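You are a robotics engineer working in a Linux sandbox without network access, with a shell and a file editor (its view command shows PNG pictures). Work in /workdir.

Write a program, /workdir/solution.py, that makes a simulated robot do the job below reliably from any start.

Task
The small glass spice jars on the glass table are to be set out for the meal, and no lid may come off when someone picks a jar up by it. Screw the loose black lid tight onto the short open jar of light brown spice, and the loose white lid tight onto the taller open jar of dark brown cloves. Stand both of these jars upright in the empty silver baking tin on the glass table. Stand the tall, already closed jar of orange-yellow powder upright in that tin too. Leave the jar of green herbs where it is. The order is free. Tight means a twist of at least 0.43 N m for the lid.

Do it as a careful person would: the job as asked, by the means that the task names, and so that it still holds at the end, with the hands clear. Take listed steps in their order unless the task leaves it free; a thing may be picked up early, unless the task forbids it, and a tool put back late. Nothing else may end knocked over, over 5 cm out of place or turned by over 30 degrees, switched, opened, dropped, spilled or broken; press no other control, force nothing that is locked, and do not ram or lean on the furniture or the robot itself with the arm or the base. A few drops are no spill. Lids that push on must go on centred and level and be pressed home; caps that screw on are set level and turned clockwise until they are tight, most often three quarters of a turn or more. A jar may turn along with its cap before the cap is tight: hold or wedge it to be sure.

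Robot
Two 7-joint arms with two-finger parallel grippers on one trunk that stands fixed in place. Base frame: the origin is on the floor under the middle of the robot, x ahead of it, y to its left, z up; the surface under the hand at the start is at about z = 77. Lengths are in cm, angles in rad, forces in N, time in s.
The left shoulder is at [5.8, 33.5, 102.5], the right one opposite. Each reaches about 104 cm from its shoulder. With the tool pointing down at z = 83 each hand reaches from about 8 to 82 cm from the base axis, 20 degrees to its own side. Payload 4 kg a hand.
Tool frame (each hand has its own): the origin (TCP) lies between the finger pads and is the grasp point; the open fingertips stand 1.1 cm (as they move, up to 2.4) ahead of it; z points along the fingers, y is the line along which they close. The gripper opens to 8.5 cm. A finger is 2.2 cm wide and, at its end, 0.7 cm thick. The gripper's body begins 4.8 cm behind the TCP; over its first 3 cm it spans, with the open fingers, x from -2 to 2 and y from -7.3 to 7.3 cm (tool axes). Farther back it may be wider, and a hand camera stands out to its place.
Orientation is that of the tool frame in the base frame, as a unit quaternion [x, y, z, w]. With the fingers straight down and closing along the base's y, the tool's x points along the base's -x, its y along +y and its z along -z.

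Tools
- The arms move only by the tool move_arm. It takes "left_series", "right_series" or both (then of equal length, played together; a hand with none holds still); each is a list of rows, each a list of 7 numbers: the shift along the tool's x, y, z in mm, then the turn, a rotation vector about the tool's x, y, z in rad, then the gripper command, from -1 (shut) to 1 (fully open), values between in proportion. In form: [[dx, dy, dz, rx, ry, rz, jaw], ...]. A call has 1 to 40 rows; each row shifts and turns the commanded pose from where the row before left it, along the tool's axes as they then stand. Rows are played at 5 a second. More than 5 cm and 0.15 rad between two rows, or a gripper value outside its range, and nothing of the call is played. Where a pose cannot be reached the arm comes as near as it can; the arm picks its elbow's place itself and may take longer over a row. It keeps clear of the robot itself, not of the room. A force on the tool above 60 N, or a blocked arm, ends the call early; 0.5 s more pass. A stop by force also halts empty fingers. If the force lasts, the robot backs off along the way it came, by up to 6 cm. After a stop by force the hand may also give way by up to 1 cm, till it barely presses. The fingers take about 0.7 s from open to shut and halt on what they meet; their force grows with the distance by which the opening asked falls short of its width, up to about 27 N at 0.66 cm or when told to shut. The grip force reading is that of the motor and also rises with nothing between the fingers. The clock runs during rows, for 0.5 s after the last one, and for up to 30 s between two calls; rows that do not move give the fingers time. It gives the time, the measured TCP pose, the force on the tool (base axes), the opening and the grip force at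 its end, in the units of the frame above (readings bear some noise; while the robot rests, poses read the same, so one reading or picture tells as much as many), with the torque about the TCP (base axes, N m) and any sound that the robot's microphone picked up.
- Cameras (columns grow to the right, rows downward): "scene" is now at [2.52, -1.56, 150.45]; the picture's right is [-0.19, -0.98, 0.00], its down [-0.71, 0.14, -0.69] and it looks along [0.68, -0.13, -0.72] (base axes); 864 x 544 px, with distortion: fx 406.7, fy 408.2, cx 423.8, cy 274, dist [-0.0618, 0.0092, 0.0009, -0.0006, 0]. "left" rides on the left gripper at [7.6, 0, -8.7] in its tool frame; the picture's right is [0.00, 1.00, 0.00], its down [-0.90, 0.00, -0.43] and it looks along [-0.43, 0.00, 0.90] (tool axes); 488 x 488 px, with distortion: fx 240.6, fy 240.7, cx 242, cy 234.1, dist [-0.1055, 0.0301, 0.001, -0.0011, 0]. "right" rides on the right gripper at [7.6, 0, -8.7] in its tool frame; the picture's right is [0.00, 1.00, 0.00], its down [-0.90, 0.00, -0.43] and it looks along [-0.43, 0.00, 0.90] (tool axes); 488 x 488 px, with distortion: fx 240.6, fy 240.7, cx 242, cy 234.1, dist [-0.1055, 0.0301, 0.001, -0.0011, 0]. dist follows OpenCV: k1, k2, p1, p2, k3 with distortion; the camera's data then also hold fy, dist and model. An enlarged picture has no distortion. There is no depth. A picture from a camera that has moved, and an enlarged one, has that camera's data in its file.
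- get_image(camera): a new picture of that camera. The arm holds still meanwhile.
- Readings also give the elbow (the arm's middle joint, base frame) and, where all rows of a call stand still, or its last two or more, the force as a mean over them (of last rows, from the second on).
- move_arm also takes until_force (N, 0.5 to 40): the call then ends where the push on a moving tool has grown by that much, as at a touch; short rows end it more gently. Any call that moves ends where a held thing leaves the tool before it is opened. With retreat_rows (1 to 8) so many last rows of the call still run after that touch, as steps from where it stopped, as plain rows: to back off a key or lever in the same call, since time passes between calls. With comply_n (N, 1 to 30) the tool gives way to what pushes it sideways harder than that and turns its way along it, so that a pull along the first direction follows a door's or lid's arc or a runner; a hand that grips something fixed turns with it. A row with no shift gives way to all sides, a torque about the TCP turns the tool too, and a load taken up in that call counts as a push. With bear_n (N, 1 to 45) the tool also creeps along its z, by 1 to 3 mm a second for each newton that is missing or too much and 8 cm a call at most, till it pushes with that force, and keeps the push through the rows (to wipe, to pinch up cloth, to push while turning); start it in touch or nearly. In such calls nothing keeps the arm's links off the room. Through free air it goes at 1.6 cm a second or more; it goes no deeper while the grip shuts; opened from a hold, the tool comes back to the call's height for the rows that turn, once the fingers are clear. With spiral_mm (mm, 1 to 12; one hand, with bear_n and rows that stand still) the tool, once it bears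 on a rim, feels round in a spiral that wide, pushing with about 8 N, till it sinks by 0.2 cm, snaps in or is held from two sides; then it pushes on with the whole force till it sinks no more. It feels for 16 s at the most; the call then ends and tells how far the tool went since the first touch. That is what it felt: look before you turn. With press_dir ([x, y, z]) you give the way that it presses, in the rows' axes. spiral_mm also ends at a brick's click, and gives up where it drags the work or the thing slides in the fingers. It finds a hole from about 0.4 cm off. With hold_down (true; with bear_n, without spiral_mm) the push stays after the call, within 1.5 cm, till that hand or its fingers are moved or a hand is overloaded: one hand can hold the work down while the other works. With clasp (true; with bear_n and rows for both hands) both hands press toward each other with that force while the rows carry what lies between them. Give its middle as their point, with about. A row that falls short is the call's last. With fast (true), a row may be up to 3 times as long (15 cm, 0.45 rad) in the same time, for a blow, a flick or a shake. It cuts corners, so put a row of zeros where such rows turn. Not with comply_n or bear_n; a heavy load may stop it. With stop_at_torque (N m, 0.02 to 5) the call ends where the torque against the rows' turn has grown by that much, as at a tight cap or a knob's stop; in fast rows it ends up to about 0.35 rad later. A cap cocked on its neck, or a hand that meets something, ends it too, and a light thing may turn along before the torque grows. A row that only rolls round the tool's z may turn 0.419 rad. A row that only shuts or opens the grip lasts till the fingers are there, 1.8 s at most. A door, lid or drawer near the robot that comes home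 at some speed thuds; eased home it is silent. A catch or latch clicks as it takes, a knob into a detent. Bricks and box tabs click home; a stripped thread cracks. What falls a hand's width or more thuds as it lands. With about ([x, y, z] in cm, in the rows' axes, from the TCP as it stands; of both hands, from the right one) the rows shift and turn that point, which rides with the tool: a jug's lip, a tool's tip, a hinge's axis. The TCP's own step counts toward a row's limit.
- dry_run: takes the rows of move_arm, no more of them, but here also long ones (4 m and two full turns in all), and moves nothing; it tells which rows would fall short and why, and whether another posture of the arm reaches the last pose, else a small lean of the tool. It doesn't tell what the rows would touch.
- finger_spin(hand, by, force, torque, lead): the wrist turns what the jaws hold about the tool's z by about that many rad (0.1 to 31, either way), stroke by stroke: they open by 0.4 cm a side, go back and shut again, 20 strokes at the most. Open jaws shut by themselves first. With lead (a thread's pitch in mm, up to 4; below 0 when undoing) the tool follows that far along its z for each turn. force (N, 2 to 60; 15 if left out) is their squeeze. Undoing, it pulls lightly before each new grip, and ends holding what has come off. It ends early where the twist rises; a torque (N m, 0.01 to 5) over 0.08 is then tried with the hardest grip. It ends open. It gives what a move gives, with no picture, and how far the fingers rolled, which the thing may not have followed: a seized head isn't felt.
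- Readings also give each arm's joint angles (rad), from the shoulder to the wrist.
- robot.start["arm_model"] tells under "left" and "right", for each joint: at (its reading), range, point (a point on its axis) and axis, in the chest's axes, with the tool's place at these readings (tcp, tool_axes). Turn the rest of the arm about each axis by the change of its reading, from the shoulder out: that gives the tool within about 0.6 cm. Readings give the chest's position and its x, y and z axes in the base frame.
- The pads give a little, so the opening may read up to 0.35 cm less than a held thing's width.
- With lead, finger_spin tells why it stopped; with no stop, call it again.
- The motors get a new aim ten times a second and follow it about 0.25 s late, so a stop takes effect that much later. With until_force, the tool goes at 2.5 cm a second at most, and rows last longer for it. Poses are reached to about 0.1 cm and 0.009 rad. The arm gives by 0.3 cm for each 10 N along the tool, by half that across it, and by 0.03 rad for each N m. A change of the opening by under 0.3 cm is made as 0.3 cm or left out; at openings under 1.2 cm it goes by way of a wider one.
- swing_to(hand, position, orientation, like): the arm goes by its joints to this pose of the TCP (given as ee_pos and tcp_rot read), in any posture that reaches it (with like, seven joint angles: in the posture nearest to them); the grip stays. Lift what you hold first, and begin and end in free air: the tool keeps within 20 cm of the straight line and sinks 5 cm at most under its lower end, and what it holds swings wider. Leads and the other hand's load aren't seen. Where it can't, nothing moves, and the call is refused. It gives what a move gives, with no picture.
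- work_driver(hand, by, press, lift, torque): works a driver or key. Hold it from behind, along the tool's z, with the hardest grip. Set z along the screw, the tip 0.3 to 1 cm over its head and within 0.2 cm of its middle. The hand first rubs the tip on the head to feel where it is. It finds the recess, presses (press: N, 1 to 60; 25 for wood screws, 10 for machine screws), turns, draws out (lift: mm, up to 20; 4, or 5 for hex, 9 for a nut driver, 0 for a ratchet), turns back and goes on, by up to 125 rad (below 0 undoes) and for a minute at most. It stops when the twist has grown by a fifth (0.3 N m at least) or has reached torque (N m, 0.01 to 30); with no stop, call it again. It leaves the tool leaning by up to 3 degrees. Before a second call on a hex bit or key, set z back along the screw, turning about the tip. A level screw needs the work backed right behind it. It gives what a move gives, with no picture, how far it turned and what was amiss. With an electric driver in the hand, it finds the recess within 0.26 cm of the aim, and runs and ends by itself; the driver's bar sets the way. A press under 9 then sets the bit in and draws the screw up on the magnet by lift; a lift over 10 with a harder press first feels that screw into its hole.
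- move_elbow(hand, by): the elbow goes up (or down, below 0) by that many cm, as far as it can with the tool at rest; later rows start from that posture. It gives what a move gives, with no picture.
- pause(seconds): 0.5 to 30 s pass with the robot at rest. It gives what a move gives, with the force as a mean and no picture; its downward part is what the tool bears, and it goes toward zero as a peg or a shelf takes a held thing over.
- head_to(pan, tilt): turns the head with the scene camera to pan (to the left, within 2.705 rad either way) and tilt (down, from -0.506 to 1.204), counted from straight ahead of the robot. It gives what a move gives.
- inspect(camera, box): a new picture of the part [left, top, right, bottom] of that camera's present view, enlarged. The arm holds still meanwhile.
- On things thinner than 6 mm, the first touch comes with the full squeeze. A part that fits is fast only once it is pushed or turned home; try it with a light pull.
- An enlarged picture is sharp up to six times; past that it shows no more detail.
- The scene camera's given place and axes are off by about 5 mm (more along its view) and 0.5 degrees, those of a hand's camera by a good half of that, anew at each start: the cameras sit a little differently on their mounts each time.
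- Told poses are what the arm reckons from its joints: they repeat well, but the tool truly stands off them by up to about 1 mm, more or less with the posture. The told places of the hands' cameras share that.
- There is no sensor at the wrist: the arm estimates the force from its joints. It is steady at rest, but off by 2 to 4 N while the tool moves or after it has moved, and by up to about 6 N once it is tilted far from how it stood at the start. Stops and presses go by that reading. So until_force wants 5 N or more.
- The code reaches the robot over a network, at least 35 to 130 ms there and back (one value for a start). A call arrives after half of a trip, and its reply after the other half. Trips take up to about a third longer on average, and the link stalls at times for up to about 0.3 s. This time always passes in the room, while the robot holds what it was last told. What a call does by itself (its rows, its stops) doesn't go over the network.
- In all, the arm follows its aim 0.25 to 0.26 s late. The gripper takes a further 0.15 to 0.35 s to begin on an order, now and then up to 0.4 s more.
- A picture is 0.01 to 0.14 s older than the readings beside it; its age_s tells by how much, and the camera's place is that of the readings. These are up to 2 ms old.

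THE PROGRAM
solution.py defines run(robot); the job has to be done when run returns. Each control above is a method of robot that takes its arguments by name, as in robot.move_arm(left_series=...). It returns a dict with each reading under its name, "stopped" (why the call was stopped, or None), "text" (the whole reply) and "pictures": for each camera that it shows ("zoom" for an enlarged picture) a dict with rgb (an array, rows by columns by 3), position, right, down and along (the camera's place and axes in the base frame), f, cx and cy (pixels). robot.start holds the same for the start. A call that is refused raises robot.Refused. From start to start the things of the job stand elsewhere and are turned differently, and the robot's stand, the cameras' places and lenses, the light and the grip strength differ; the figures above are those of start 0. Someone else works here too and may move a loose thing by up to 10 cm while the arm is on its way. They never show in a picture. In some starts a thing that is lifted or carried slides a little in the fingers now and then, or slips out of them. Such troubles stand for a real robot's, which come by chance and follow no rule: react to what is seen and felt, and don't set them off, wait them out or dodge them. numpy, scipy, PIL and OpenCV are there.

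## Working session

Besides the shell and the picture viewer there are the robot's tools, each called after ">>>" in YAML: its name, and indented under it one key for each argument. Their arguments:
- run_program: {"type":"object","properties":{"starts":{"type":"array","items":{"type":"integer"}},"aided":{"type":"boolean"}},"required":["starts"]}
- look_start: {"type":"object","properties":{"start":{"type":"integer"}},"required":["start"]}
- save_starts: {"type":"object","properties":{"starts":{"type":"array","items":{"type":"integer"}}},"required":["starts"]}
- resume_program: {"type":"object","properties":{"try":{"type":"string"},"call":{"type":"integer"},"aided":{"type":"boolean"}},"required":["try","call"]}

Start 0 reads:
time: 0.0
left_ee_pos: [42.77, 16.85, 109.94]
left_tcp_rot: [0.0, 1.0, 0.0, 0.0]
left_force: [0.0, 0.0, 0.0]
left_torque: [0.0, 0.0, 0.0]
left_finger_gap: 8.5
left_grip_force: 0.0
left_joint angles: [-0.283, 0.354, -1.005, 1.422, 0.297, 1.525, 2.435]
left_elbow: [19.31, 37.71, 142.12]
right_ee_pos: [43.74, -14.15, 108.52]
right_tcp_rot: [0.0, 1.0, 0.0, 0.0]
right_force: [0.0, 0.0, 0.0]
right_torque: [0.0, 0.0, 0.0]
right_finger_gap: 8.5
right_grip_force: 0.0
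right_joint angles: [0.012, 0.326, -0.641, 1.405, 0.194, 1.473, 2.494]
right_elbow: [19.21, -33.5, 142.4]
chest position: [-0.01, -0.0, 102.47]
chest axes: [[1.0, 0.0, 0.0], [0.0, 1.0, 0.0], [0.0, 0.0, 1.0]]
head pan, tilt: [-0.19, 0.808]
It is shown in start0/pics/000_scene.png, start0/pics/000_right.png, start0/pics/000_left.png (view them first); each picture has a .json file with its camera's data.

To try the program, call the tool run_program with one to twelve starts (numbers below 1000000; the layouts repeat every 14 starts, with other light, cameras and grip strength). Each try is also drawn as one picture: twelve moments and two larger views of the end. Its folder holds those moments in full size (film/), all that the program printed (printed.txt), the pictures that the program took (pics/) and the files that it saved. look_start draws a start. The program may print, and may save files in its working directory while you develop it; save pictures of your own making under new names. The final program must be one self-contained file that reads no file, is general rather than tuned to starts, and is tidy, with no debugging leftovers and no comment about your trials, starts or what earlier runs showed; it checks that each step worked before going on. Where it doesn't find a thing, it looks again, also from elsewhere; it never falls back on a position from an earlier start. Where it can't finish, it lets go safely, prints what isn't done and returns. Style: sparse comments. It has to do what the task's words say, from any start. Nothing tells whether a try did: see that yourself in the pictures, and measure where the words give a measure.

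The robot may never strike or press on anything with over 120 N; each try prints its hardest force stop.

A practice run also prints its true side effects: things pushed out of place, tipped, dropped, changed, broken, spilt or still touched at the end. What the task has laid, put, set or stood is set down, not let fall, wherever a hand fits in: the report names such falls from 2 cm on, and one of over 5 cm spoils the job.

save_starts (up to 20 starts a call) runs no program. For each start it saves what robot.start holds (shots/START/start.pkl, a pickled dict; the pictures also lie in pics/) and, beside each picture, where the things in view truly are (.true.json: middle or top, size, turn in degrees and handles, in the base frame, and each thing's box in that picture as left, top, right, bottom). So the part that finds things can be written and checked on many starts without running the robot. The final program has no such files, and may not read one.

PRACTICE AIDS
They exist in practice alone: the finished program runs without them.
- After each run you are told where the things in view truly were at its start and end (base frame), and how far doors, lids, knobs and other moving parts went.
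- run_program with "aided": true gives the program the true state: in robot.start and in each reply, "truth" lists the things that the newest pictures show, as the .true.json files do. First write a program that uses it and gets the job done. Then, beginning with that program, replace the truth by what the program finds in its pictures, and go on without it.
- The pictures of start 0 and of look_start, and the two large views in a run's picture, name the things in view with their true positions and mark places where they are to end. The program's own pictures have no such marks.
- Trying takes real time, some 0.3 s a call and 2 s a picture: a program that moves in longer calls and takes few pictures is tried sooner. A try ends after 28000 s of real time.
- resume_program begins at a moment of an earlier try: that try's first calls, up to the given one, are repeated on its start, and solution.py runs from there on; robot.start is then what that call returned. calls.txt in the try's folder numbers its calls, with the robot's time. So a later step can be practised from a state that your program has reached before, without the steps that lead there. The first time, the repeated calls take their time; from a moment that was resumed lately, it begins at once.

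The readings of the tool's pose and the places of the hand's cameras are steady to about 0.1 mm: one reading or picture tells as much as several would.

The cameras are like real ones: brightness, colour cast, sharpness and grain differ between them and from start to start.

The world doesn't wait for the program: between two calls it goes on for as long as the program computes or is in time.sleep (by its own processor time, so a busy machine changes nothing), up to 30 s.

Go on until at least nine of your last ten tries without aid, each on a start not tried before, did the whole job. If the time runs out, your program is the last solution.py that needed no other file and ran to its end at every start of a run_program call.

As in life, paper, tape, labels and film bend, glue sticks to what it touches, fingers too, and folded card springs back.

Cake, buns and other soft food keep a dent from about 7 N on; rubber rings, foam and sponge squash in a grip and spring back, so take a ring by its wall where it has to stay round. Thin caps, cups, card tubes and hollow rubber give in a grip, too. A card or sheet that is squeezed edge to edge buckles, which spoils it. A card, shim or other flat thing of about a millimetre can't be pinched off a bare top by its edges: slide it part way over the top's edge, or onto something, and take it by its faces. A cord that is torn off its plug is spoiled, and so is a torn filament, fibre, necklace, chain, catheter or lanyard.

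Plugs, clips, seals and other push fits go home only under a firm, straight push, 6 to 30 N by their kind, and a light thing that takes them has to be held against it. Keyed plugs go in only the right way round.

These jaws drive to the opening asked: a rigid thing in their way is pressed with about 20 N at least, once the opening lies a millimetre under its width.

```bash
cd /workdir; ls -laR . | head -50; cat start0/pics/*.json; nproc; free -g; python3 -c "import cv2, numpy, scipy; print(cv2.__version__, numpy.__version__, scipy.__version__)"
```

```text
.:
total 16
drwxr-xr-x  4 agent agent 4096 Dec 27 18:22 .
drwxr-xr-x 22 root  root  4096 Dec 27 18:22 ..
drwxr-xr-x  2 agent agent 4096 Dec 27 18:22 pics
drwxr-xr-x  3 agent agent 4096 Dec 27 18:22 start0

./pics:
total 8
drwxr-xr-x 2 agent agent 4096 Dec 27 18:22 .
drwxr-xr-x 4 agent agent 4096 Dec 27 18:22 ..

./start0:
total 12
drwxr-xr-x 3 agent agent 4096 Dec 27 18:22 .
drwxr-xr-x 4 agent agent 4096 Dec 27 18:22 ..
drwxr-xr-x 2 agent agent 4096 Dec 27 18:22 pics

./start0/pics:
total 1396
drwxr-xr-x 2 agent agent   4096 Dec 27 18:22 .
drwxr-xr-x 3 agent agent   4096 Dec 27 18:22 ..
-rw-r--r-- 1 agent agent    270 Jan  1  1970 000_left.json
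-rw-r--r-- 1 agent agent 399058 Jan  1  1970 000_left.png
-rw-r--r-- 1 agent agent    269 Jan  1  1970 000_right.json
-rw-r--r-- 1 agent agent 368029 Jan  1  1970 000_right.png
-rw-r--r-- 1 agent agent    274 Jan  1  1970 000_scene.json
-rw-r--r-- 1 agent agent 637878 Jan  1  1970 000_scene.png
{"position": [35.24, 16.85, 118.64], "right": [0.0002, 1.0, -0.0], "down": [0.9025, -0.0002, 0.4308], "along": [0.4308, -0.0002, -0.9025], "f": 240.6, "cx": 242.0, "cy": 234.1, "fy": 240.7, "dist": [-0.1055, 0.0301, 0.001, -0.0011, 0], "model": "radial", "age_s": 0.102}{"position": [36.1, -14.11, 117.14], "right": [0.0007, 1.0, -0.0004], "down": [0.9028, -0.0004, 0.43], "along": [0.43, -0.0007, -0.9028], "f": 240.6, "cx": 242.0, "cy": 234.1, "fy": 240.7, "dist": [-0.1055, 0.0301, 0.001, -0.0011, 0], "model": "radial", "age_s": 0.121}{"position": [2.52, -1.56, 150.45], "right": [-0.1892, -0.9819, 0.0], "down": [-0.7098, 0.1367, -0.691], "along": [0.6785, -0.1307, -0.7229], "f": 406.7, "cx": 423.8, "cy": 274.0, "fy": 408.2, "dist": [-0.0618, 0.0092, 0.0009, -0.0006, 0], "model": "radial", "age_s": 0.121}2
               total        used        free      shared  buff/cache   available
Mem:               3           0           3           0           0           3
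Swap:              0           0           0
4.12.0 2.3.5 1.16.1
```

View /workdir/start0/pics/000_scene.png

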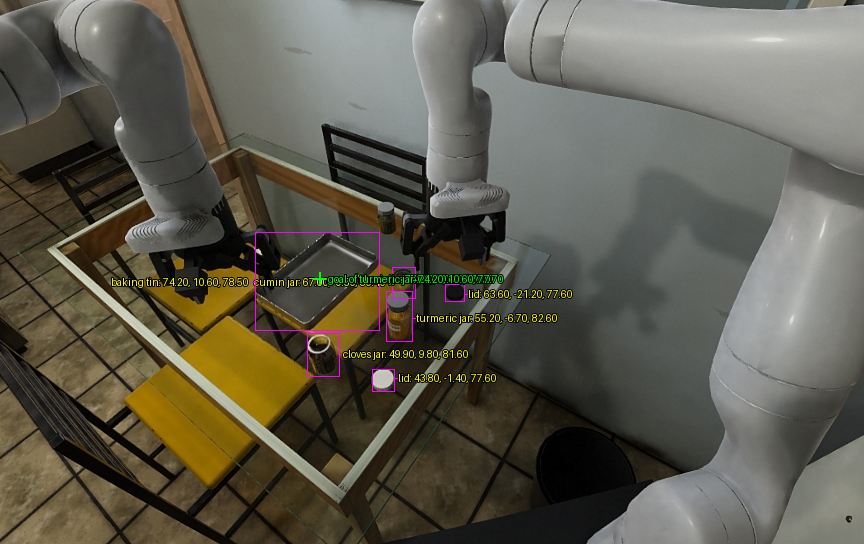

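View /workdir/start0/pics/000_right.png

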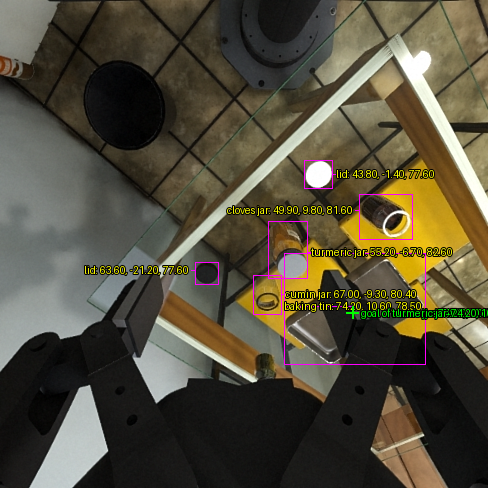

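View /workdir/start0/pics/000_left.png

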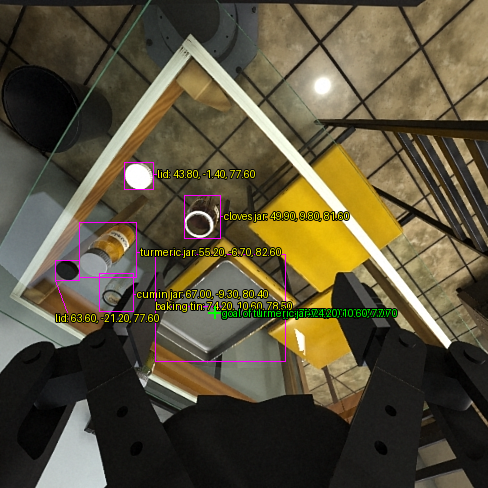

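>>> save_starts:
  starts: [0,1,2,3,4,5,6,7,8,9,10,11,12,13,14,15,16,17,18,19]

```text
shots/0: start.pkl, pics/000_scene.true.json, pics/000_right.true.json, pics/000_left.true.json
shots/1: start.pkl, pics/000_scene.true.json, pics/000_right.true.json, pics/000_left.true.json
shots/2: start.pkl, pics/000_scene.true.json, pics/000_right.true.json, pics/000_left.true.json
shots/3: start.pkl, pics/000_scene.true.json, pics/000_right.true.json, pics/000_left.true.json
shots/4: start.pkl, pics/000_scene.true.json, pics/000_right.true.json, pics/000_left.true.json
shots/5: start.pkl, pics/000_scene.true.json, pics/000_right.true.json, pics/000_left.true.json
shots/6: start.pkl, pics/000_scene.true.json, pics/000_right.true.json, pics/000_left.true.json
shots/7: start.pkl, pics/000_scene.true.json, pics/000_right.true.json, pics/000_left.true.json
shots/8: start.pkl, pics/000_scene.true.json, pics/000_right.true.json, pics/000_left.true.json
shots/9: start.pkl, pics/000_scene.true.json, pics/000_right.true.json, pics/000_left.true.json
shots/10: start.pkl, pics/000_scene.true.json, pics/000_right.true.json, pics/000_left.true.json
shots/11: start.pkl, pics/000_scene.true.json, pics/000_right.true.json, pics/000_left.true.json
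shots/12: start.pkl, pics/000_scene.true.json, pics/000_right.true.json, pics/000_left.true.json
shots/13: start.pkl, pics/000_scene.true.json, pics/000_right.true.json, pics/000_left.true.json
shots/14: start.pkl, pics/000_scene.true.json, pics/000_right.true.json, pics/000_left.true.json
shots/15: start.pkl, pics/000_scene.true.json, pics/000_right.true.json, pics/000_left.true.json
shots/16: start.pkl, pics/000_scene.true.json, pics/000_right.true.json, pics/000_left.true.json
shots/17: start.pkl, pics/000_scene.true.json, pics/000_right.true.json, pics/000_left.true.json
shots/18: start.pkl, pics/000_scene.true.json, pics/000_right.true.json, pics/000_left.true.json
shots/19: start.pkl, pics/000_scene.true.json, pics/000_right.true.json, pics/000_left.true.json
```

```bash
cd /workdir; ls -R shots/0; cat shots/0/pics/*.true.json; python3 -c "
import pickle,numpy as np
d=pickle.load(open('shots/0/start.pkl','rb'))
for k,v in d.items():
    if k=='pictures':
        for c,p in v.items():
            print(c,{a:(b if a!='rgb' else b.shape) for a,b in p.items()})
    else: print(k,repr(v))
"; pip list 2>/dev/null; which gcc g++ cc
```

```text
shots/0:
pics
start.pkl

shots/0/pics:
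000_left.json
000_left.png
000_left.true.json
000_right.json
000_right.png
000_right.true.json
000_scene.json
000_scene.png
000_scene.true.json
{"time_s": 0.0, "things": [{"name": "cumin jar", "centre": [67.0, -9.3, 80.4], "size": [5.2, 5.2, 6.8], "yaw": 80.0, "tilt": 0, "foot_top_z": [77.0, 83.8], "box": [99, 273, 133, 311]}, {"name": "baking tin", "centre": [74.2, 10.6, 78.5], "size": [26.0, 18.0, 3.0], "yaw": 135.0, "tilt": 0, "foot_top_z": [77.0, 80.0], "box": [155, 254, 285, 361]}, {"name": "cloves jar", "centre": [49.9, 9.8, 81.6], "size": [5.2, 5.2, 9.2], "yaw": 165.0, "tilt": 0, "foot_top_z": [77.0, 86.2], "box": [184, 195, 220, 238]}, {"name": "turmeric jar", "centre": [55.2, -6.7, 82.6], "size": [5.2, 5.2, 11.2], "yaw": -144.0, "tilt": 0, "foot_top_z": [77.0, 88.2], "box": [79, 222, 136, 277]}, {"name": "lid", "centre": [43.8, -1.4, 77.6], "size": [4.4, 4.4, 1.3], "yaw": 135.0, "tilt": 0, "foot_top_z": [77.0, 78.3], "box": [124, 162, 153, 189]}, {"name": "lid", "centre": [63.6, -21.2, 77.6], "size": [4.4, 4.4, 1.3], "yaw": 135.0, "tilt": 0, "foot_top_z": [77.0, 78.3], "box": [55, 260, 79, 280]}]}{"time_s": 0.0, "things": [{"name": "cumin jar", "centre": [67.0, -9.3, 80.4], "size": [5.2, 5.2, 6.8], "yaw": 80.0, "tilt": 0, "foot_top_z": [77.0, 83.8], "box": [253, 275, 281, 314]}, {"name": "baking tin", "centre": [74.2, 10.6, 78.5], "size": [26.0, 18.0, 3.0], "yaw": 135.0, "tilt": 0, "foot_top_z": [77.0, 80.0], "box": [284, 253, 425, 364]}, {"name": "cloves jar", "centre": [49.9, 9.8, 81.6], "size": [5.2, 5.2, 9.2], "yaw": 165.0, "tilt": 0, "foot_top_z": [77.0, 86.2], "box": [359, 194, 412, 239]}, {"name": "turmeric jar", "centre": [55.2, -6.7, 82.6], "size": [5.2, 5.2, 11.2], "yaw": -144.0, "tilt": 0, "foot_top_z": [77.0, 88.2], "box": [268, 221, 307, 278]}, {"name":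 "lid", "centre": [43.8, -1.4, 77.6], "size": [4.4, 4.4, 1.3], "yaw": 135.0, "tilt": 0, "foot_top_z": [77.0, 78.3], "box": [304, 160, 332, 188]}, {"name": "lid", "centre": [63.6, -21.2, 77.6], "size": [4.4, 4.4, 1.3], "yaw": 135.0, "tilt": 0, "foot_top_z": [77.0, 78.3], "box": [195, 262, 218, 284]}]}{"time_s": 0.0, "things": [{"name": "cumin jar", "centre": [67.0, -9.3, 80.4], "size": [5.2, 5.2, 6.8], "yaw": 80.0, "tilt": 0, "foot_top_z": [77.0, 83.8], "box": [392, 267, 415, 298]}, {"name": "baking tin", "centre": [74.2, 10.6, 78.5], "size": [26.0, 18.0, 3.0], "yaw": 135.0, "tilt": 0, "foot_top_z": [77.0, 80.0], "box": [255, 232, 379, 330]}, {"name": "cloves jar", "centre": [49.9, 9.8, 81.6], "size": [5.2, 5.2, 9.2], "yaw": 165.0, "tilt": 0, "foot_top_z": [77.0, 86.2], "box": [307, 333, 339, 376]}, {"name": "turmeric jar", "centre": [55.2, -6.7, 82.6], "size": [5.2, 5.2, 11.2], "yaw": -144.0, "tilt": 0, "foot_top_z": [77.0, 88.2], "box": [386, 291, 412, 341]}, {"name": "lid", "centre": [43.8, -1.4, 77.6], "size": [4.4, 4.4, 1.3], "yaw": 135.0, "tilt": 0, "foot_top_z": [77.0, 78.3], "box": [372, 369, 394, 391]}, {"name": "lid", "centre": [63.6, -21.2, 77.6], "size": [4.4, 4.4, 1.3], "yaw": 135.0, "tilt": 0, "foot_top_z": [77.0, 78.3], "box": [445, 284, 464, 301]}]}stopped None
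text 'time: 0.0\nleft_ee_pos: [42.77, 16.85, 109.94]\nleft_tcp_rot: [0.0, 1.0, 0.0, 0.0]\nleft_force: [0.0, 0.0, 0.0]\nleft_torque: [0.0, 0.0, 0.0]\nleft_finger_gap: 8.5\nleft_grip_force: 0.0\nleft_joint angles: [-0.283, 0.354, -1.005, 1.422, 0.297, 1.525, 2.435]\nleft_elbow: [19.31, 37.71, 142.12]\nright_ee_pos: [43.74, -14.15, 108.52]\nright_tcp_rot: [0.0, 1.0, 0.0, 0.0]\nright_force: [0.0, 0.0, 0.0]\nright_torque: [0.0, 0.0, 0.0]\nright_finger_gap: 8.5\nright_grip_force: 0.0\nright_joint angles: [0.012, 0.326, -0.641, 1.405, 0.194, 1.473, 2.494]\nright_elbow: [19.21, -33.5, 142.4]\nchest position: [-0.01, -0.0, 102.47]\nchest axes: [[1.0, 0.0, 0.0], [0.0, 1.0, 0.0], [0.0, 0.0, 1.0]]\nhead pan, tilt: [-0.19, 0.808]'
time 0.0
left_ee_pos [42.77, 16.85, 109.94]
left_tcp_rot [0.0, 1.0, 0.0, 0.0]
left_force [0.0, 0.0, 0.0]
left_torque [0.0, 0.0, 0.0]
left_finger_gap 8.5
left_grip_force 0.0
left_joint angles [-0.283, 0.354, -1.005, 1.422, 0.297, 1.525, 2.435]
left_elbow [19.31, 37.71, 142.12]
right_ee_pos [43.74, -14.15, 108.52]
right_tcp_rot [0.0, 1.0, 0.0, 0.0]
right_force [0.0, 0.0, 0.0]
right_torque [0.0, 0.0, 0.0]
right_finger_gap 8.5
right_grip_force 0.0
right_joint angles [0.012, 0.326, -0.641, 1.405, 0.194, 1.473, 2.494]
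right_elbow [19.21, -33.5, 142.4]
chest position [-0.01, -0.0, 102.47]
chest axes [[1.0, 0.0, 0.0], [0.0, 1.0, 0.0], [0.0, 0.0, 1.0]]
head pan, tilt [-0.19, 0.808]
scene {'position': array([  2.52,  -1.56, 150.45]), 'right': array([-0.1892, -0.9819,  0.    ]), 'down': array([-0.7098,  0.1367, -0.691 ]), 'along': array([ 0.6785, -0.1307, -0.7229]), 'f': 406.7, 'cx': 423.8, 'cy': 274.0, 'fy': 408.2, 'dist': array([-0.0618,  0.0092,  0.0009, -0.0006,  0.    ]), 'model': 'radial', 'age_s': 0.121, 'rgb': (544, 864, 3)}
right {'position': array([ 36.1 , -14.11, 117.14]), 'right': array([ 7.e-04,  1.e+00, -4.e-04]), 'down': array([ 9.028e-01, -4.000e-04,  4.300e-01]), 'along': array([ 4.300e-01, -7.000e-04, -9.028e-01]), 'f': 240.6, 'cx': 242.0, 'cy': 234.1, 'fy': 240.7, 'dist': array([-0.1055,  0.0301,  0.001 , -0.0011,  0.    ]), 'model': 'radial', 'age_s': 0.121, 'rgb': (488, 488, 3)}
left {'position': array([ 35.24,  16.85, 118.64]), 'right': array([ 2.e-04,  1.e+00, -0.e+00]), 'down': array([ 9.025e-01, -2.000e-04,  4.308e-01]), 'along': array([ 4.308e-01, -2.000e-04, -9.025e-01]), 'f': 240.6, 'cx': 242.0, 'cy': 234.1, 'fy': 240.7, 'dist': array([-0.1055,  0.0301,  0.001 , -0.0011,  0.    ]), 'model': 'radial', 'age_s': 0.102, 'rgb': (488, 488, 3)}
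arm_model {'left': {'at': [-0.28309, 0.35413, -1.00479, 1.42314, 0.29723, 1.52489, 2.43561], 'range': [[-3.05433, 3.05433], [-2.19911, 2.19911], [-3.05433, 3.05433], [0.03491, 2.53073], [-3.05433, 3.05433], [-2.04204, 2.04204], [-3.05433, 3.05433]], 'point': [[6.0, 33.0, -12.84], [5.85, 33.52, 0.0], [12.68, 36.17, 19.73], [19.29, 37.73, 39.65], [34.74, 23.75, 38.88], [42.78, 16.87, 38.4], [42.77, 16.85, 21.65]], 'axis': [[0.0, 0.0, -1.0], [-0.2794, 0.9602, 0.0], [0.3329, 0.0969, 0.938], [0.6104, 0.7361, -0.2927], [0.7599, -0.6484, -0.0458], [0.6491, 0.7607, -0.0001], [0.0, -0.0001, -1.0]], 'slides': [False, False, False, False, False, False, False], 'tcp': [42.77, 16.85, 7.45], 'tool_axes': [[-1.0, 0.0003, 0.0], [0.0003, 1.0, -0.0001], [0.0, -0.0001, -1.0]]}, 'right': {'at': [0.01257, 0.32707, -0.63984, 1.40569, 0.19391, 1.47288, 2.49495], 'range': [[-3.05433, 3.05433], [-2.19911, 2.19911], [-3.05433, 3.05433], [0.03491, 2.53073], [-3.05433, 3.05433], [-2.04204, 2.04204], [-3.05433, 3.05433]], 'point': [[6.0, -33.0, -12.84], [6.01, -33.54, 0.0], [12.77, -34.09, 19.92], [19.16, -33.5, 39.97], [35.36, -20.51, 38.04], [43.77, -14.15, 36.99], [43.75, -14.14, 20.25]], 'axis': [[0.0, 0.0, 1.0], [-0.0126, 0.9999, 0.0], [-0.3212, -0.004, -0.947], [-0.5755, 0.795, 0.1918], [-0.7946, -0.599, 0.0985], [-0.602, 0.7985, 0.0], [0.0005, 0.0004, 1.0]], 'slides': [False, False, False, False, False, False, False], 'tcp': [43.74, -14.15, 6.04], 'tool_axes': [[-1.0, 0.0008, 0.0005], [0.0008, 1.0, -0.0004], [-0.0005, -0.0004, -1.0]]}}which: no gcc in (/usr/local/sbin:/usr/local/bin:/usr/sbin:/usr/bin:/sbin:/bin)
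which: no g++ in (/usr/local/sbin:/usr/local/bin:/usr/sbin:/usr/bin:/sbin:/bin)
which: no cc in (/usr/local/sbin:/usr/local/bin:/usr/sbin:/usr/bin:/sbin:/bin)
```

```bash
cd /workdir; cat > tr.py <<'E'
import json,glob,pickle,sys,numpy as np
def truth(s):
    T={}
    for c in ['scene','left','right']:
        for t in json.load(open(f'shots/{s}/pics/000_{c}.true.json'))['things']:
            T[(t['name'],tuple(t['centre']))]=t
    return list(T.values())
if __name__=='__main__':
  for s in map(int,sys.argv[1:]):
    d=pickle.load(open(f'shots/{s}/start.pkl','rb'))
    print(s,d['left_ee_pos'],d['right_ee_pos'],d['head pan, tilt'],d['chest position'], d['pictures']['left']['f'])
    for t in sorted(truth(s),key=lambda t:t['name']): print('   ',t['name'],t['centre'],t['size'],t['yaw'],t['foot_top_z'])
E
python3 tr.py $(seq 0 19)
python3 -c "
import cv2,numpy as np
for k in range(0,20,4):
    ims=[cv2.imread(f'shots/{s}/pics/000_scene.png') for s in range(k,k+4)]
    cv2.imwrite(f'pics/m{k}.png',np.vstack([np.hstack(ims[:2]),np.hstack(ims[2:])]))
"
```

```text
0 [42.77, 16.85, 109.94] [43.74, -14.15, 108.52] [-0.19, 0.808] [-0.01, -0.0, 102.47] 240.6
    baking tin [74.2, 10.6, 78.5] [26.0, 18.0, 3.0] 135.0 [77.0, 80.0]
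    cloves jar [49.9, 9.8, 81.6] [5.2, 5.2, 9.2] 165.0 [77.0, 86.2]
    cumin jar [67.0, -9.3, 80.4] [5.2, 5.2, 6.8] 80.0 [77.0, 83.8]
    lid [43.8, -1.4, 77.6] [4.4, 4.4, 1.3] 135.0 [77.0, 78.3]
    lid [63.6, -21.2, 77.6] [4.4, 4.4, 1.3] 135.0 [77.0, 78.3]
    turmeric jar [55.2, -6.7, 82.6] [5.2, 5.2, 11.2] -144.0 [77.0, 88.2]
1 [44.08, 13.01, 104.55] [41.67, -19.36, 107.19] [0.187, 0.695] [-0.01, -0.02, 102.48] 240.6
    baking tin [74.2, 10.6, 78.5] [26.0, 18.0, 3.0] 135.0 [77.0, 80.0]
    cloves jar [63.7, -2.1, 81.6] [5.2, 5.2, 9.2] 132.0 [77.0, 86.2]
    cumin jar [75.4, -16.8, 80.4] [5.2, 5.2, 6.8] -60.0 [77.0, 83.8]
    lid [43.8, -1.4, 77.6] [4.4, 4.4, 1.3] 135.0 [77.0, 78.3]
    lid [63.6, -21.2, 77.6] [4.4, 4.4, 1.3] 135.0 [77.0, 78.3]
    turmeric jar [59.5, -11.8, 82.6] [5.2, 5.2, 11.2] 97.0 [77.0, 88.2]
2 [43.43, 15.15, 105.0] [45.39, -29.96, 104.81] [0.133, 0.838] [0.01, -0.01, 102.47] 240.6
    baking tin [74.2, 3.5, 78.5] [26.0, 18.0, 3.0] 135.0 [77.0, 80.0]
    cloves jar [47.5, 4.4, 81.6] [5.2, 5.2, 9.2] 76.0 [77.0, 86.2]
    cumin jar [70.2, -17.7, 80.4] [5.2, 5.2, 6.8] 56.0 [77.0, 83.8]
    lid [63.6, -28.3, 77.6] [4.4, 4.4, 1.3] 135.0 [77.0, 78.3]
    lid [43.8, -8.5, 77.6] [4.4, 4.4, 1.3] 135.0 [77.0, 78.3]
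    turmeric jar [52.8, -11.3, 82.6] [5.2, 5.2, 11.2] -165.0 [77.0, 88.2]
3 [35.86, 11.32, 114.48] [47.83, -25.71, 108.07] [0.19, 0.853] [0.01, 0.0, 102.48] 240.6
    baking tin [74.2, 10.6, 78.5] [26.0, 18.0, 3.0] 135.0 [77.0, 80.0]
    cloves jar [57.5, 8.0, 81.6] [5.2, 5.2, 9.2] -109.0 [77.0, 86.2]
    cumin jar [72.8, -14.2, 80.4] [5.2, 5.2, 6.8] -126.0 [77.0, 83.8]
    lid [63.6, -21.2, 77.6] [4.4, 4.4, 1.3] 135.0 [77.0, 78.3]
    lid [43.8, -1.4, 77.6] [4.4, 4.4, 1.3] 135.0 [77.0, 78.3]
    turmeric jar [60.3, -13.2, 82.6] [5.2, 5.2, 11.2] -139.0 [77.0, 88.2]
4 [41.86, 19.04, 112.0] [40.92, -21.01, 112.09] [-0.255, 0.908] [0.01, 0.01, 102.48] 240.6
    baking tin [74.2, 10.6, 78.5] [26.0, 18.0, 3.0] 135.0 [77.0, 80.0]
    cloves jar [51.3, 15.9, 81.6] [5.2, 5.2, 9.2] -172.0 [77.0, 86.2]
    cumin jar [65.2, -12.3, 80.4] [5.2, 5.2, 6.8] 178.0 [77.0, 83.8]
    lid [43.8, -1.4, 77.6] [4.4, 4.4, 1.3] 135.0 [77.0, 78.3]
    lid [63.6, -21.2, 77.6] [4.4, 4.4, 1.3] 135.0 [77.0, 78.3]
    turmeric jar [52.5, -8.0, 82.6] [5.2, 5.2, 11.2] 18.0 [77.0, 88.2]
5 [48.09, 25.34, 108.21] [43.33, -15.28, 108.4] [0.276, 0.799] [-0.02, 0.0, 102.48] 240.6
    baking tin [74.2, 10.6, 78.5] [26.0, 18.0, 3.0] 135.0 [77.0, 80.0]
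    cloves jar [48.8, 12.3, 81.6] [5.2, 5.2, 9.2] 67.0 [77.0, 86.2]
    cumin jar [70.3, -8.1, 80.4] [5.2, 5.2, 6.8] -104.0 [77.0, 83.8]
    lid [43.8, -1.4, 77.6] [4.4, 4.4, 1.3] 135.0 [77.0, 78.3]
    lid [63.6, -21.2, 77.6] [4.4, 4.4, 1.3] 135.0 [77.0, 78.3]
    turmeric jar [54.0, 1.8, 82.6] [5.2, 5.2, 11.2] 34.0 [77.0, 88.2]
6 [42.6, 17.32, 111.86] [40.39, -21.89, 113.2] [-0.131, 0.785] [0.0, 0.0, 102.49] 240.6
    baking tin [77.8, 7.1, 78.5] [26.0, 18.0, 3.0] 135.0 [77.0, 80.0]
    cloves jar [46.8, 4.5, 81.6] [5.2, 5.2, 9.2] 134.0 [77.0, 86.2]
    cumin jar [72.6, -10.8, 80.4] [5.2, 5.2, 6.8] 11.0 [77.0, 83.8]
    lid [47.4, -5.0, 77.6] [4.4, 4.4, 1.3] 135.0 [77.0, 78.3]
    lid [67.2, -24.7, 77.6] [4.4, 4.4, 1.3] 135.0 [77.0, 78.3]
    turmeric jar [57.1, -10.3, 82.6] [5.2, 5.2, 11.2] -22.0 [77.0, 88.2]
7 [41.74, 19.22, 108.99] [41.83, -19.07, 113.36] [0.126, 0.735] [-0.02, 0.0, 102.49] 240.6
    baking tin [74.2, 10.6, 78.5] [26.0, 18.0, 3.0] 135.0 [77.0, 80.0]
    cloves jar [56.4, 0.9, 81.6] [5.2, 5.2, 9.2] 27.0 [77.0, 86.2]
    cumin jar [72.3, -7.6, 80.4] [5.2, 5.2, 6.8] 65.0 [77.0, 83.8]
    lid [43.8, -1.4, 77.6] [4.4, 4.4, 1.3] 135.0 [77.0, 78.3]
    lid [63.6, -21.2, 77.6] [4.4, 4.4, 1.3] 135.0 [77.0, 78.3]
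    turmeric jar [60.4, -13.4, 82.6] [5.2, 5.2, 11.2] -136.0 [77.0, 88.2]
8 [41.64, 19.4, 112.95] [42.71, -17.19, 113.49] [-0.012, 0.75] [-0.02, 0.0, 102.49] 240.6
    baking tin [81.3, 10.6, 78.5] [26.0, 18.0, 3.0] 135.0 [77.0, 80.0]
    cloves jar [53.6, 9.8, 81.6] [5.2, 5.2, 9.2] 164.0 [77.0, 86.2]
    cumin jar [79.9, -8.3, 80.4] [5.2, 5.2, 6.8] 11.0 [77.0, 83.8]
    lid [50.9, -1.4, 77.6] [4.4, 4.4, 1.3] 135.0 [77.0, 78.3]
    turmeric jar [61.2, -7.9, 82.6] [5.2, 5.2, 11.2] -99.0 [77.0, 88.2]
9 [42.55, 17.44, 108.3] [42.64, -17.43, 108.01] [0.353, 1.021] [0.0, -0.0, 102.48] 240.6
    baking tin [74.2, 10.6, 78.5] [26.0, 18.0, 3.0] 135.0 [77.0, 80.0]
    cloves jar [48.8, 9.6, 81.6] [5.2, 5.2, 9.2] 28.0 [77.0, 86.2]
    cumin jar [67.2, -7.4, 80.4] [5.2, 5.2, 6.8] -128.0 [77.0, 83.8]
    lid [43.8, -1.4, 77.6] [4.4, 4.4, 1.3] 135.0 [77.0, 78.3]
    lid [63.6, -21.2, 77.6] [4.4, 4.4, 1.3] 135.0 [77.0, 78.3]
    turmeric jar [57.3, -1.3, 82.6] [5.2, 5.2, 11.2] 51.0 [77.0, 88.2]
10 [43.86, 13.62, 110.02] [40.63, -21.52, 108.86] [-0.061, 0.834] [-0.01, -0.01, 102.48] 240.6
    baking tin [74.2, 10.6, 78.5] [26.0, 18.0, 3.0] 135.0 [77.0, 80.0]
    cloves jar [64.0, -0.5, 81.6] [5.2, 5.2, 9.2] -127.0 [77.0, 86.2]
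    cumin jar [74.5, -17.5, 80.4] [5.2, 5.2, 6.8] 51.0 [77.0, 83.8]
    lid [43.8, -1.4, 77.6] [4.4, 4.4, 1.3] 135.0 [77.0, 78.3]
    lid [63.6, -21.2, 77.6] [4.4, 4.4, 1.3] 135.0 [77.0, 78.3]
    turmeric jar [59.0, -12.8, 82.6] [5.2, 5.2, 11.2] 148.0 [77.0, 88.2]
11 [48.74, 23.98, 103.79] [44.91, -9.79, 108.85] [-0.084, 0.78] [0.0, 0.01, 102.48] 240.6
    baking tin [74.2, 17.7, 78.5] [26.0, 18.0, 3.0] 135.0 [77.0, 80.0]
    cloves jar [56.1, 26.0, 81.6] [5.2, 5.2, 9.2] 5.0 [77.0, 86.2]
    cumin jar [71.1, -2.8, 80.4] [5.2, 5.2, 6.8] 0.0 [77.0, 83.8]
    lid [43.8, 5.7, 77.6] [4.4, 4.4, 1.3] 135.0 [77.0, 78.3]
    lid [63.6, -14.1, 77.6] [4.4, 4.4, 1.3] 135.0 [77.0, 78.3]
    turmeric jar [61.1, 2.7, 82.6] [5.2, 5.2, 11.2] -63.0 [77.0, 88.2]
12 [42.14, 18.36, 108.95] [41.79, -19.17, 112.92] [0.12, 0.806] [-0.01, -0.02, 102.49] 240.6
    baking tin [74.2, 10.6, 78.5] [26.0, 18.0, 3.0] 135.0 [77.0, 80.0]
    cloves jar [56.1, 17.7, 81.6] [5.2, 5.2, 9.2] 134.0 [77.0, 86.2]
    cumin jar [77.0, -13.2, 80.4] [5.2, 5.2, 6.8] -60.0 [77.0, 83.8]
    lid [43.8, -1.4, 77.6] [4.4, 4.4, 1.3] 135.0 [77.0, 78.3]
    lid [63.6, -21.2, 77.6] [4.4, 4.4, 1.3] 135.0 [77.0, 78.3]
    turmeric jar [64.3, -3.7, 82.6] [5.2, 5.2, 11.2] -63.0 [77.0, 88.2]
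13 [48.94, 23.71, 107.13] [43.16, -15.92, 108.75] [0.307, 1.0] [0.02, 0.0, 102.49] 240.6
    baking tin [81.3, 10.6, 78.5] [26.0, 18.0, 3.0] 135.0 [77.0, 80.0]
    cloves jar [65.1, 5.2, 81.6] [5.2, 5.2, 9.2] 123.0 [77.0, 86.2]
    cumin jar [82.2, -14.1, 80.4] [5.2, 5.2, 6.8] 139.0 [77.0, 83.8]
    lid [50.9, -1.4, 77.6] [4.4, 4.4, 1.3] 135.0 [77.0, 78.3]
    lid [70.7, -21.2, 77.6] [4.4, 4.4, 1.3] 135.0 [77.0, 78.3]
    turmeric jar [67.0, -9.8, 82.6] [5.2, 5.2, 11.2] -92.0 [77.0, 88.2]
14 [43.65, 14.5, 110.21] [43.82, -13.91, 111.71] [0.199, 0.853] [0.01, -0.0, 102.48] 240.6
    baking tin [74.2, 10.6, 78.5] [26.0, 18.0, 3.0] 135.0 [77.0, 80.0]
    cloves jar [49.9, 9.8, 81.6] [5.2, 5.2, 9.2] 166.0 [77.0, 86.2]
    cumin jar [67.0, -9.3, 80.4] [5.2, 5.2, 6.8] 80.0 [77.0, 83.8]
    lid [43.8, -1.4, 77.6] [4.4, 4.4, 1.3] 135.0 [77.0, 78.3]
    lid [63.6, -21.2, 77.6] [4.4, 4.4, 1.3] 135.0 [77.0, 78.3]
    turmeric jar [55.2, -6.7, 82.6] [5.2, 5.2, 11.2] -144.0 [77.0, 88.2]
15 [43.25, 15.58, 108.63] [40.07, -22.61, 110.7] [0.061, 0.82] [0.01, 0.0, 102.48] 240.6
    baking tin [74.2, 10.6, 78.5] [26.0, 18.0, 3.0] 135.0 [77.0, 80.0]
    cloves jar [63.7, -2.1, 81.6] [5.2, 5.2, 9.2] 132.0 [77.0, 86.2]
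    cumin jar [75.4, -16.8, 80.4] [5.2, 5.2, 6.8] -60.0 [77.0, 83.8]
    lid [43.8, -1.4, 77.6] [4.4, 4.4, 1.3] 135.0 [77.0, 78.3]
    lid [63.6, -21.2, 77.6] [4.4, 4.4, 1.3] 135.0 [77.0, 78.3]
    turmeric jar [59.5, -11.8, 82.6] [5.2, 5.2, 11.2] 97.0 [77.0, 88.2]
16 [42.74, 16.99, 106.02] [45.51, -29.78, 106.68] [-0.237, 0.757] [0.01, -0.0, 102.49] 240.6
    baking tin [74.2, 3.5, 78.5] [26.0, 18.0, 3.0] 135.0 [77.0, 80.0]
    cloves jar [47.5, 4.4, 81.6] [5.2, 5.2, 9.2] 76.0 [77.0, 86.2]
    cumin jar [70.2, -17.7, 80.4] [5.2, 5.2, 6.8] 56.0 [77.0, 83.8]
    lid [63.6, -28.3, 77.6] [4.4, 4.4, 1.3] 135.0 [77.0, 78.3]
    lid [43.8, -8.5, 77.6] [4.4, 4.4, 1.3] 135.0 [77.0, 78.3]
    turmeric jar [52.8, -11.3, 82.6] [5.2, 5.2, 11.2] -165.0 [77.0, 88.2]
17 [50.64, 19.79, 105.47] [43.34, -15.5, 109.96] [0.23, 0.731] [-0.01, 0.02, 102.49] 240.6
    baking tin [74.2, 10.6, 78.5] [26.0, 18.0, 3.0] 135.0 [77.0, 80.0]
    cloves jar [57.5, 8.0, 81.6] [5.2, 5.2, 9.2] -109.0 [77.0, 86.2]
    cumin jar [72.8, -14.2, 80.4] [5.2, 5.2, 6.8] -126.0 [77.0, 83.8]
    lid [43.8, -1.4, 77.6] [4.4, 4.4, 1.3] 135.0 [77.0, 78.3]
    lid [63.6, -21.2, 77.6] [4.4, 4.4, 1.3] 135.0 [77.0, 78.3]
    turmeric jar [60.3, -13.2, 82.6] [5.2, 5.2, 11.2] -139.0 [77.0, 88.2]
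18 [42.79, 16.99, 106.58] [42.94, -16.42, 114.76] [-0.239, 0.897] [0.01, 0.01, 102.5] 240.6
    baking tin [74.2, 10.6, 78.5] [26.0, 18.0, 3.0] 135.0 [77.0, 80.0]
    cloves jar [51.3, 15.9, 81.6] [5.2, 5.2, 9.2] -172.0 [77.0, 86.2]
    cumin jar [65.2, -12.3, 80.4] [5.2, 5.2, 6.8] 178.0 [77.0, 83.8]
    lid [43.8, -1.4, 77.6] [4.4, 4.4, 1.3] 135.0 [77.0, 78.3]
    lid [63.6, -21.2, 77.6] [4.4, 4.4, 1.3] 135.0 [77.0, 78.3]
    turmeric jar [52.5, -8.0, 82.6] [5.2, 5.2, 11.2] 18.0 [77.0, 88.2]
19 [40.48, 21.81, 113.66] [42.74, -16.89, 113.04] [0.232, 0.728] [0.01, 0.02, 102.47] 240.6
    baking tin [74.2, 10.6, 78.5] [26.0, 18.0, 3.0] 135.0 [77.0, 80.0]
    cloves jar [48.8, 12.3, 81.6] [5.2, 5.2, 9.2] 67.0 [77.0, 86.2]
    cumin jar [70.3, -8.1, 80.4] [5.2, 5.2, 6.8] -103.0 [77.0, 83.8]
    lid [43.8, -1.4, 77.6] [4.4, 4.4, 1.3] 135.0 [77.0, 78.3]
    lid [63.6, -21.2, 77.6] [4.4, 4.4, 1.3] 135.0 [77.0, 78.3]
    turmeric jar [54.0, 1.8, 82.6] [5.2, 5.2, 11.2] 34.0 [77.0, 88.2]
```

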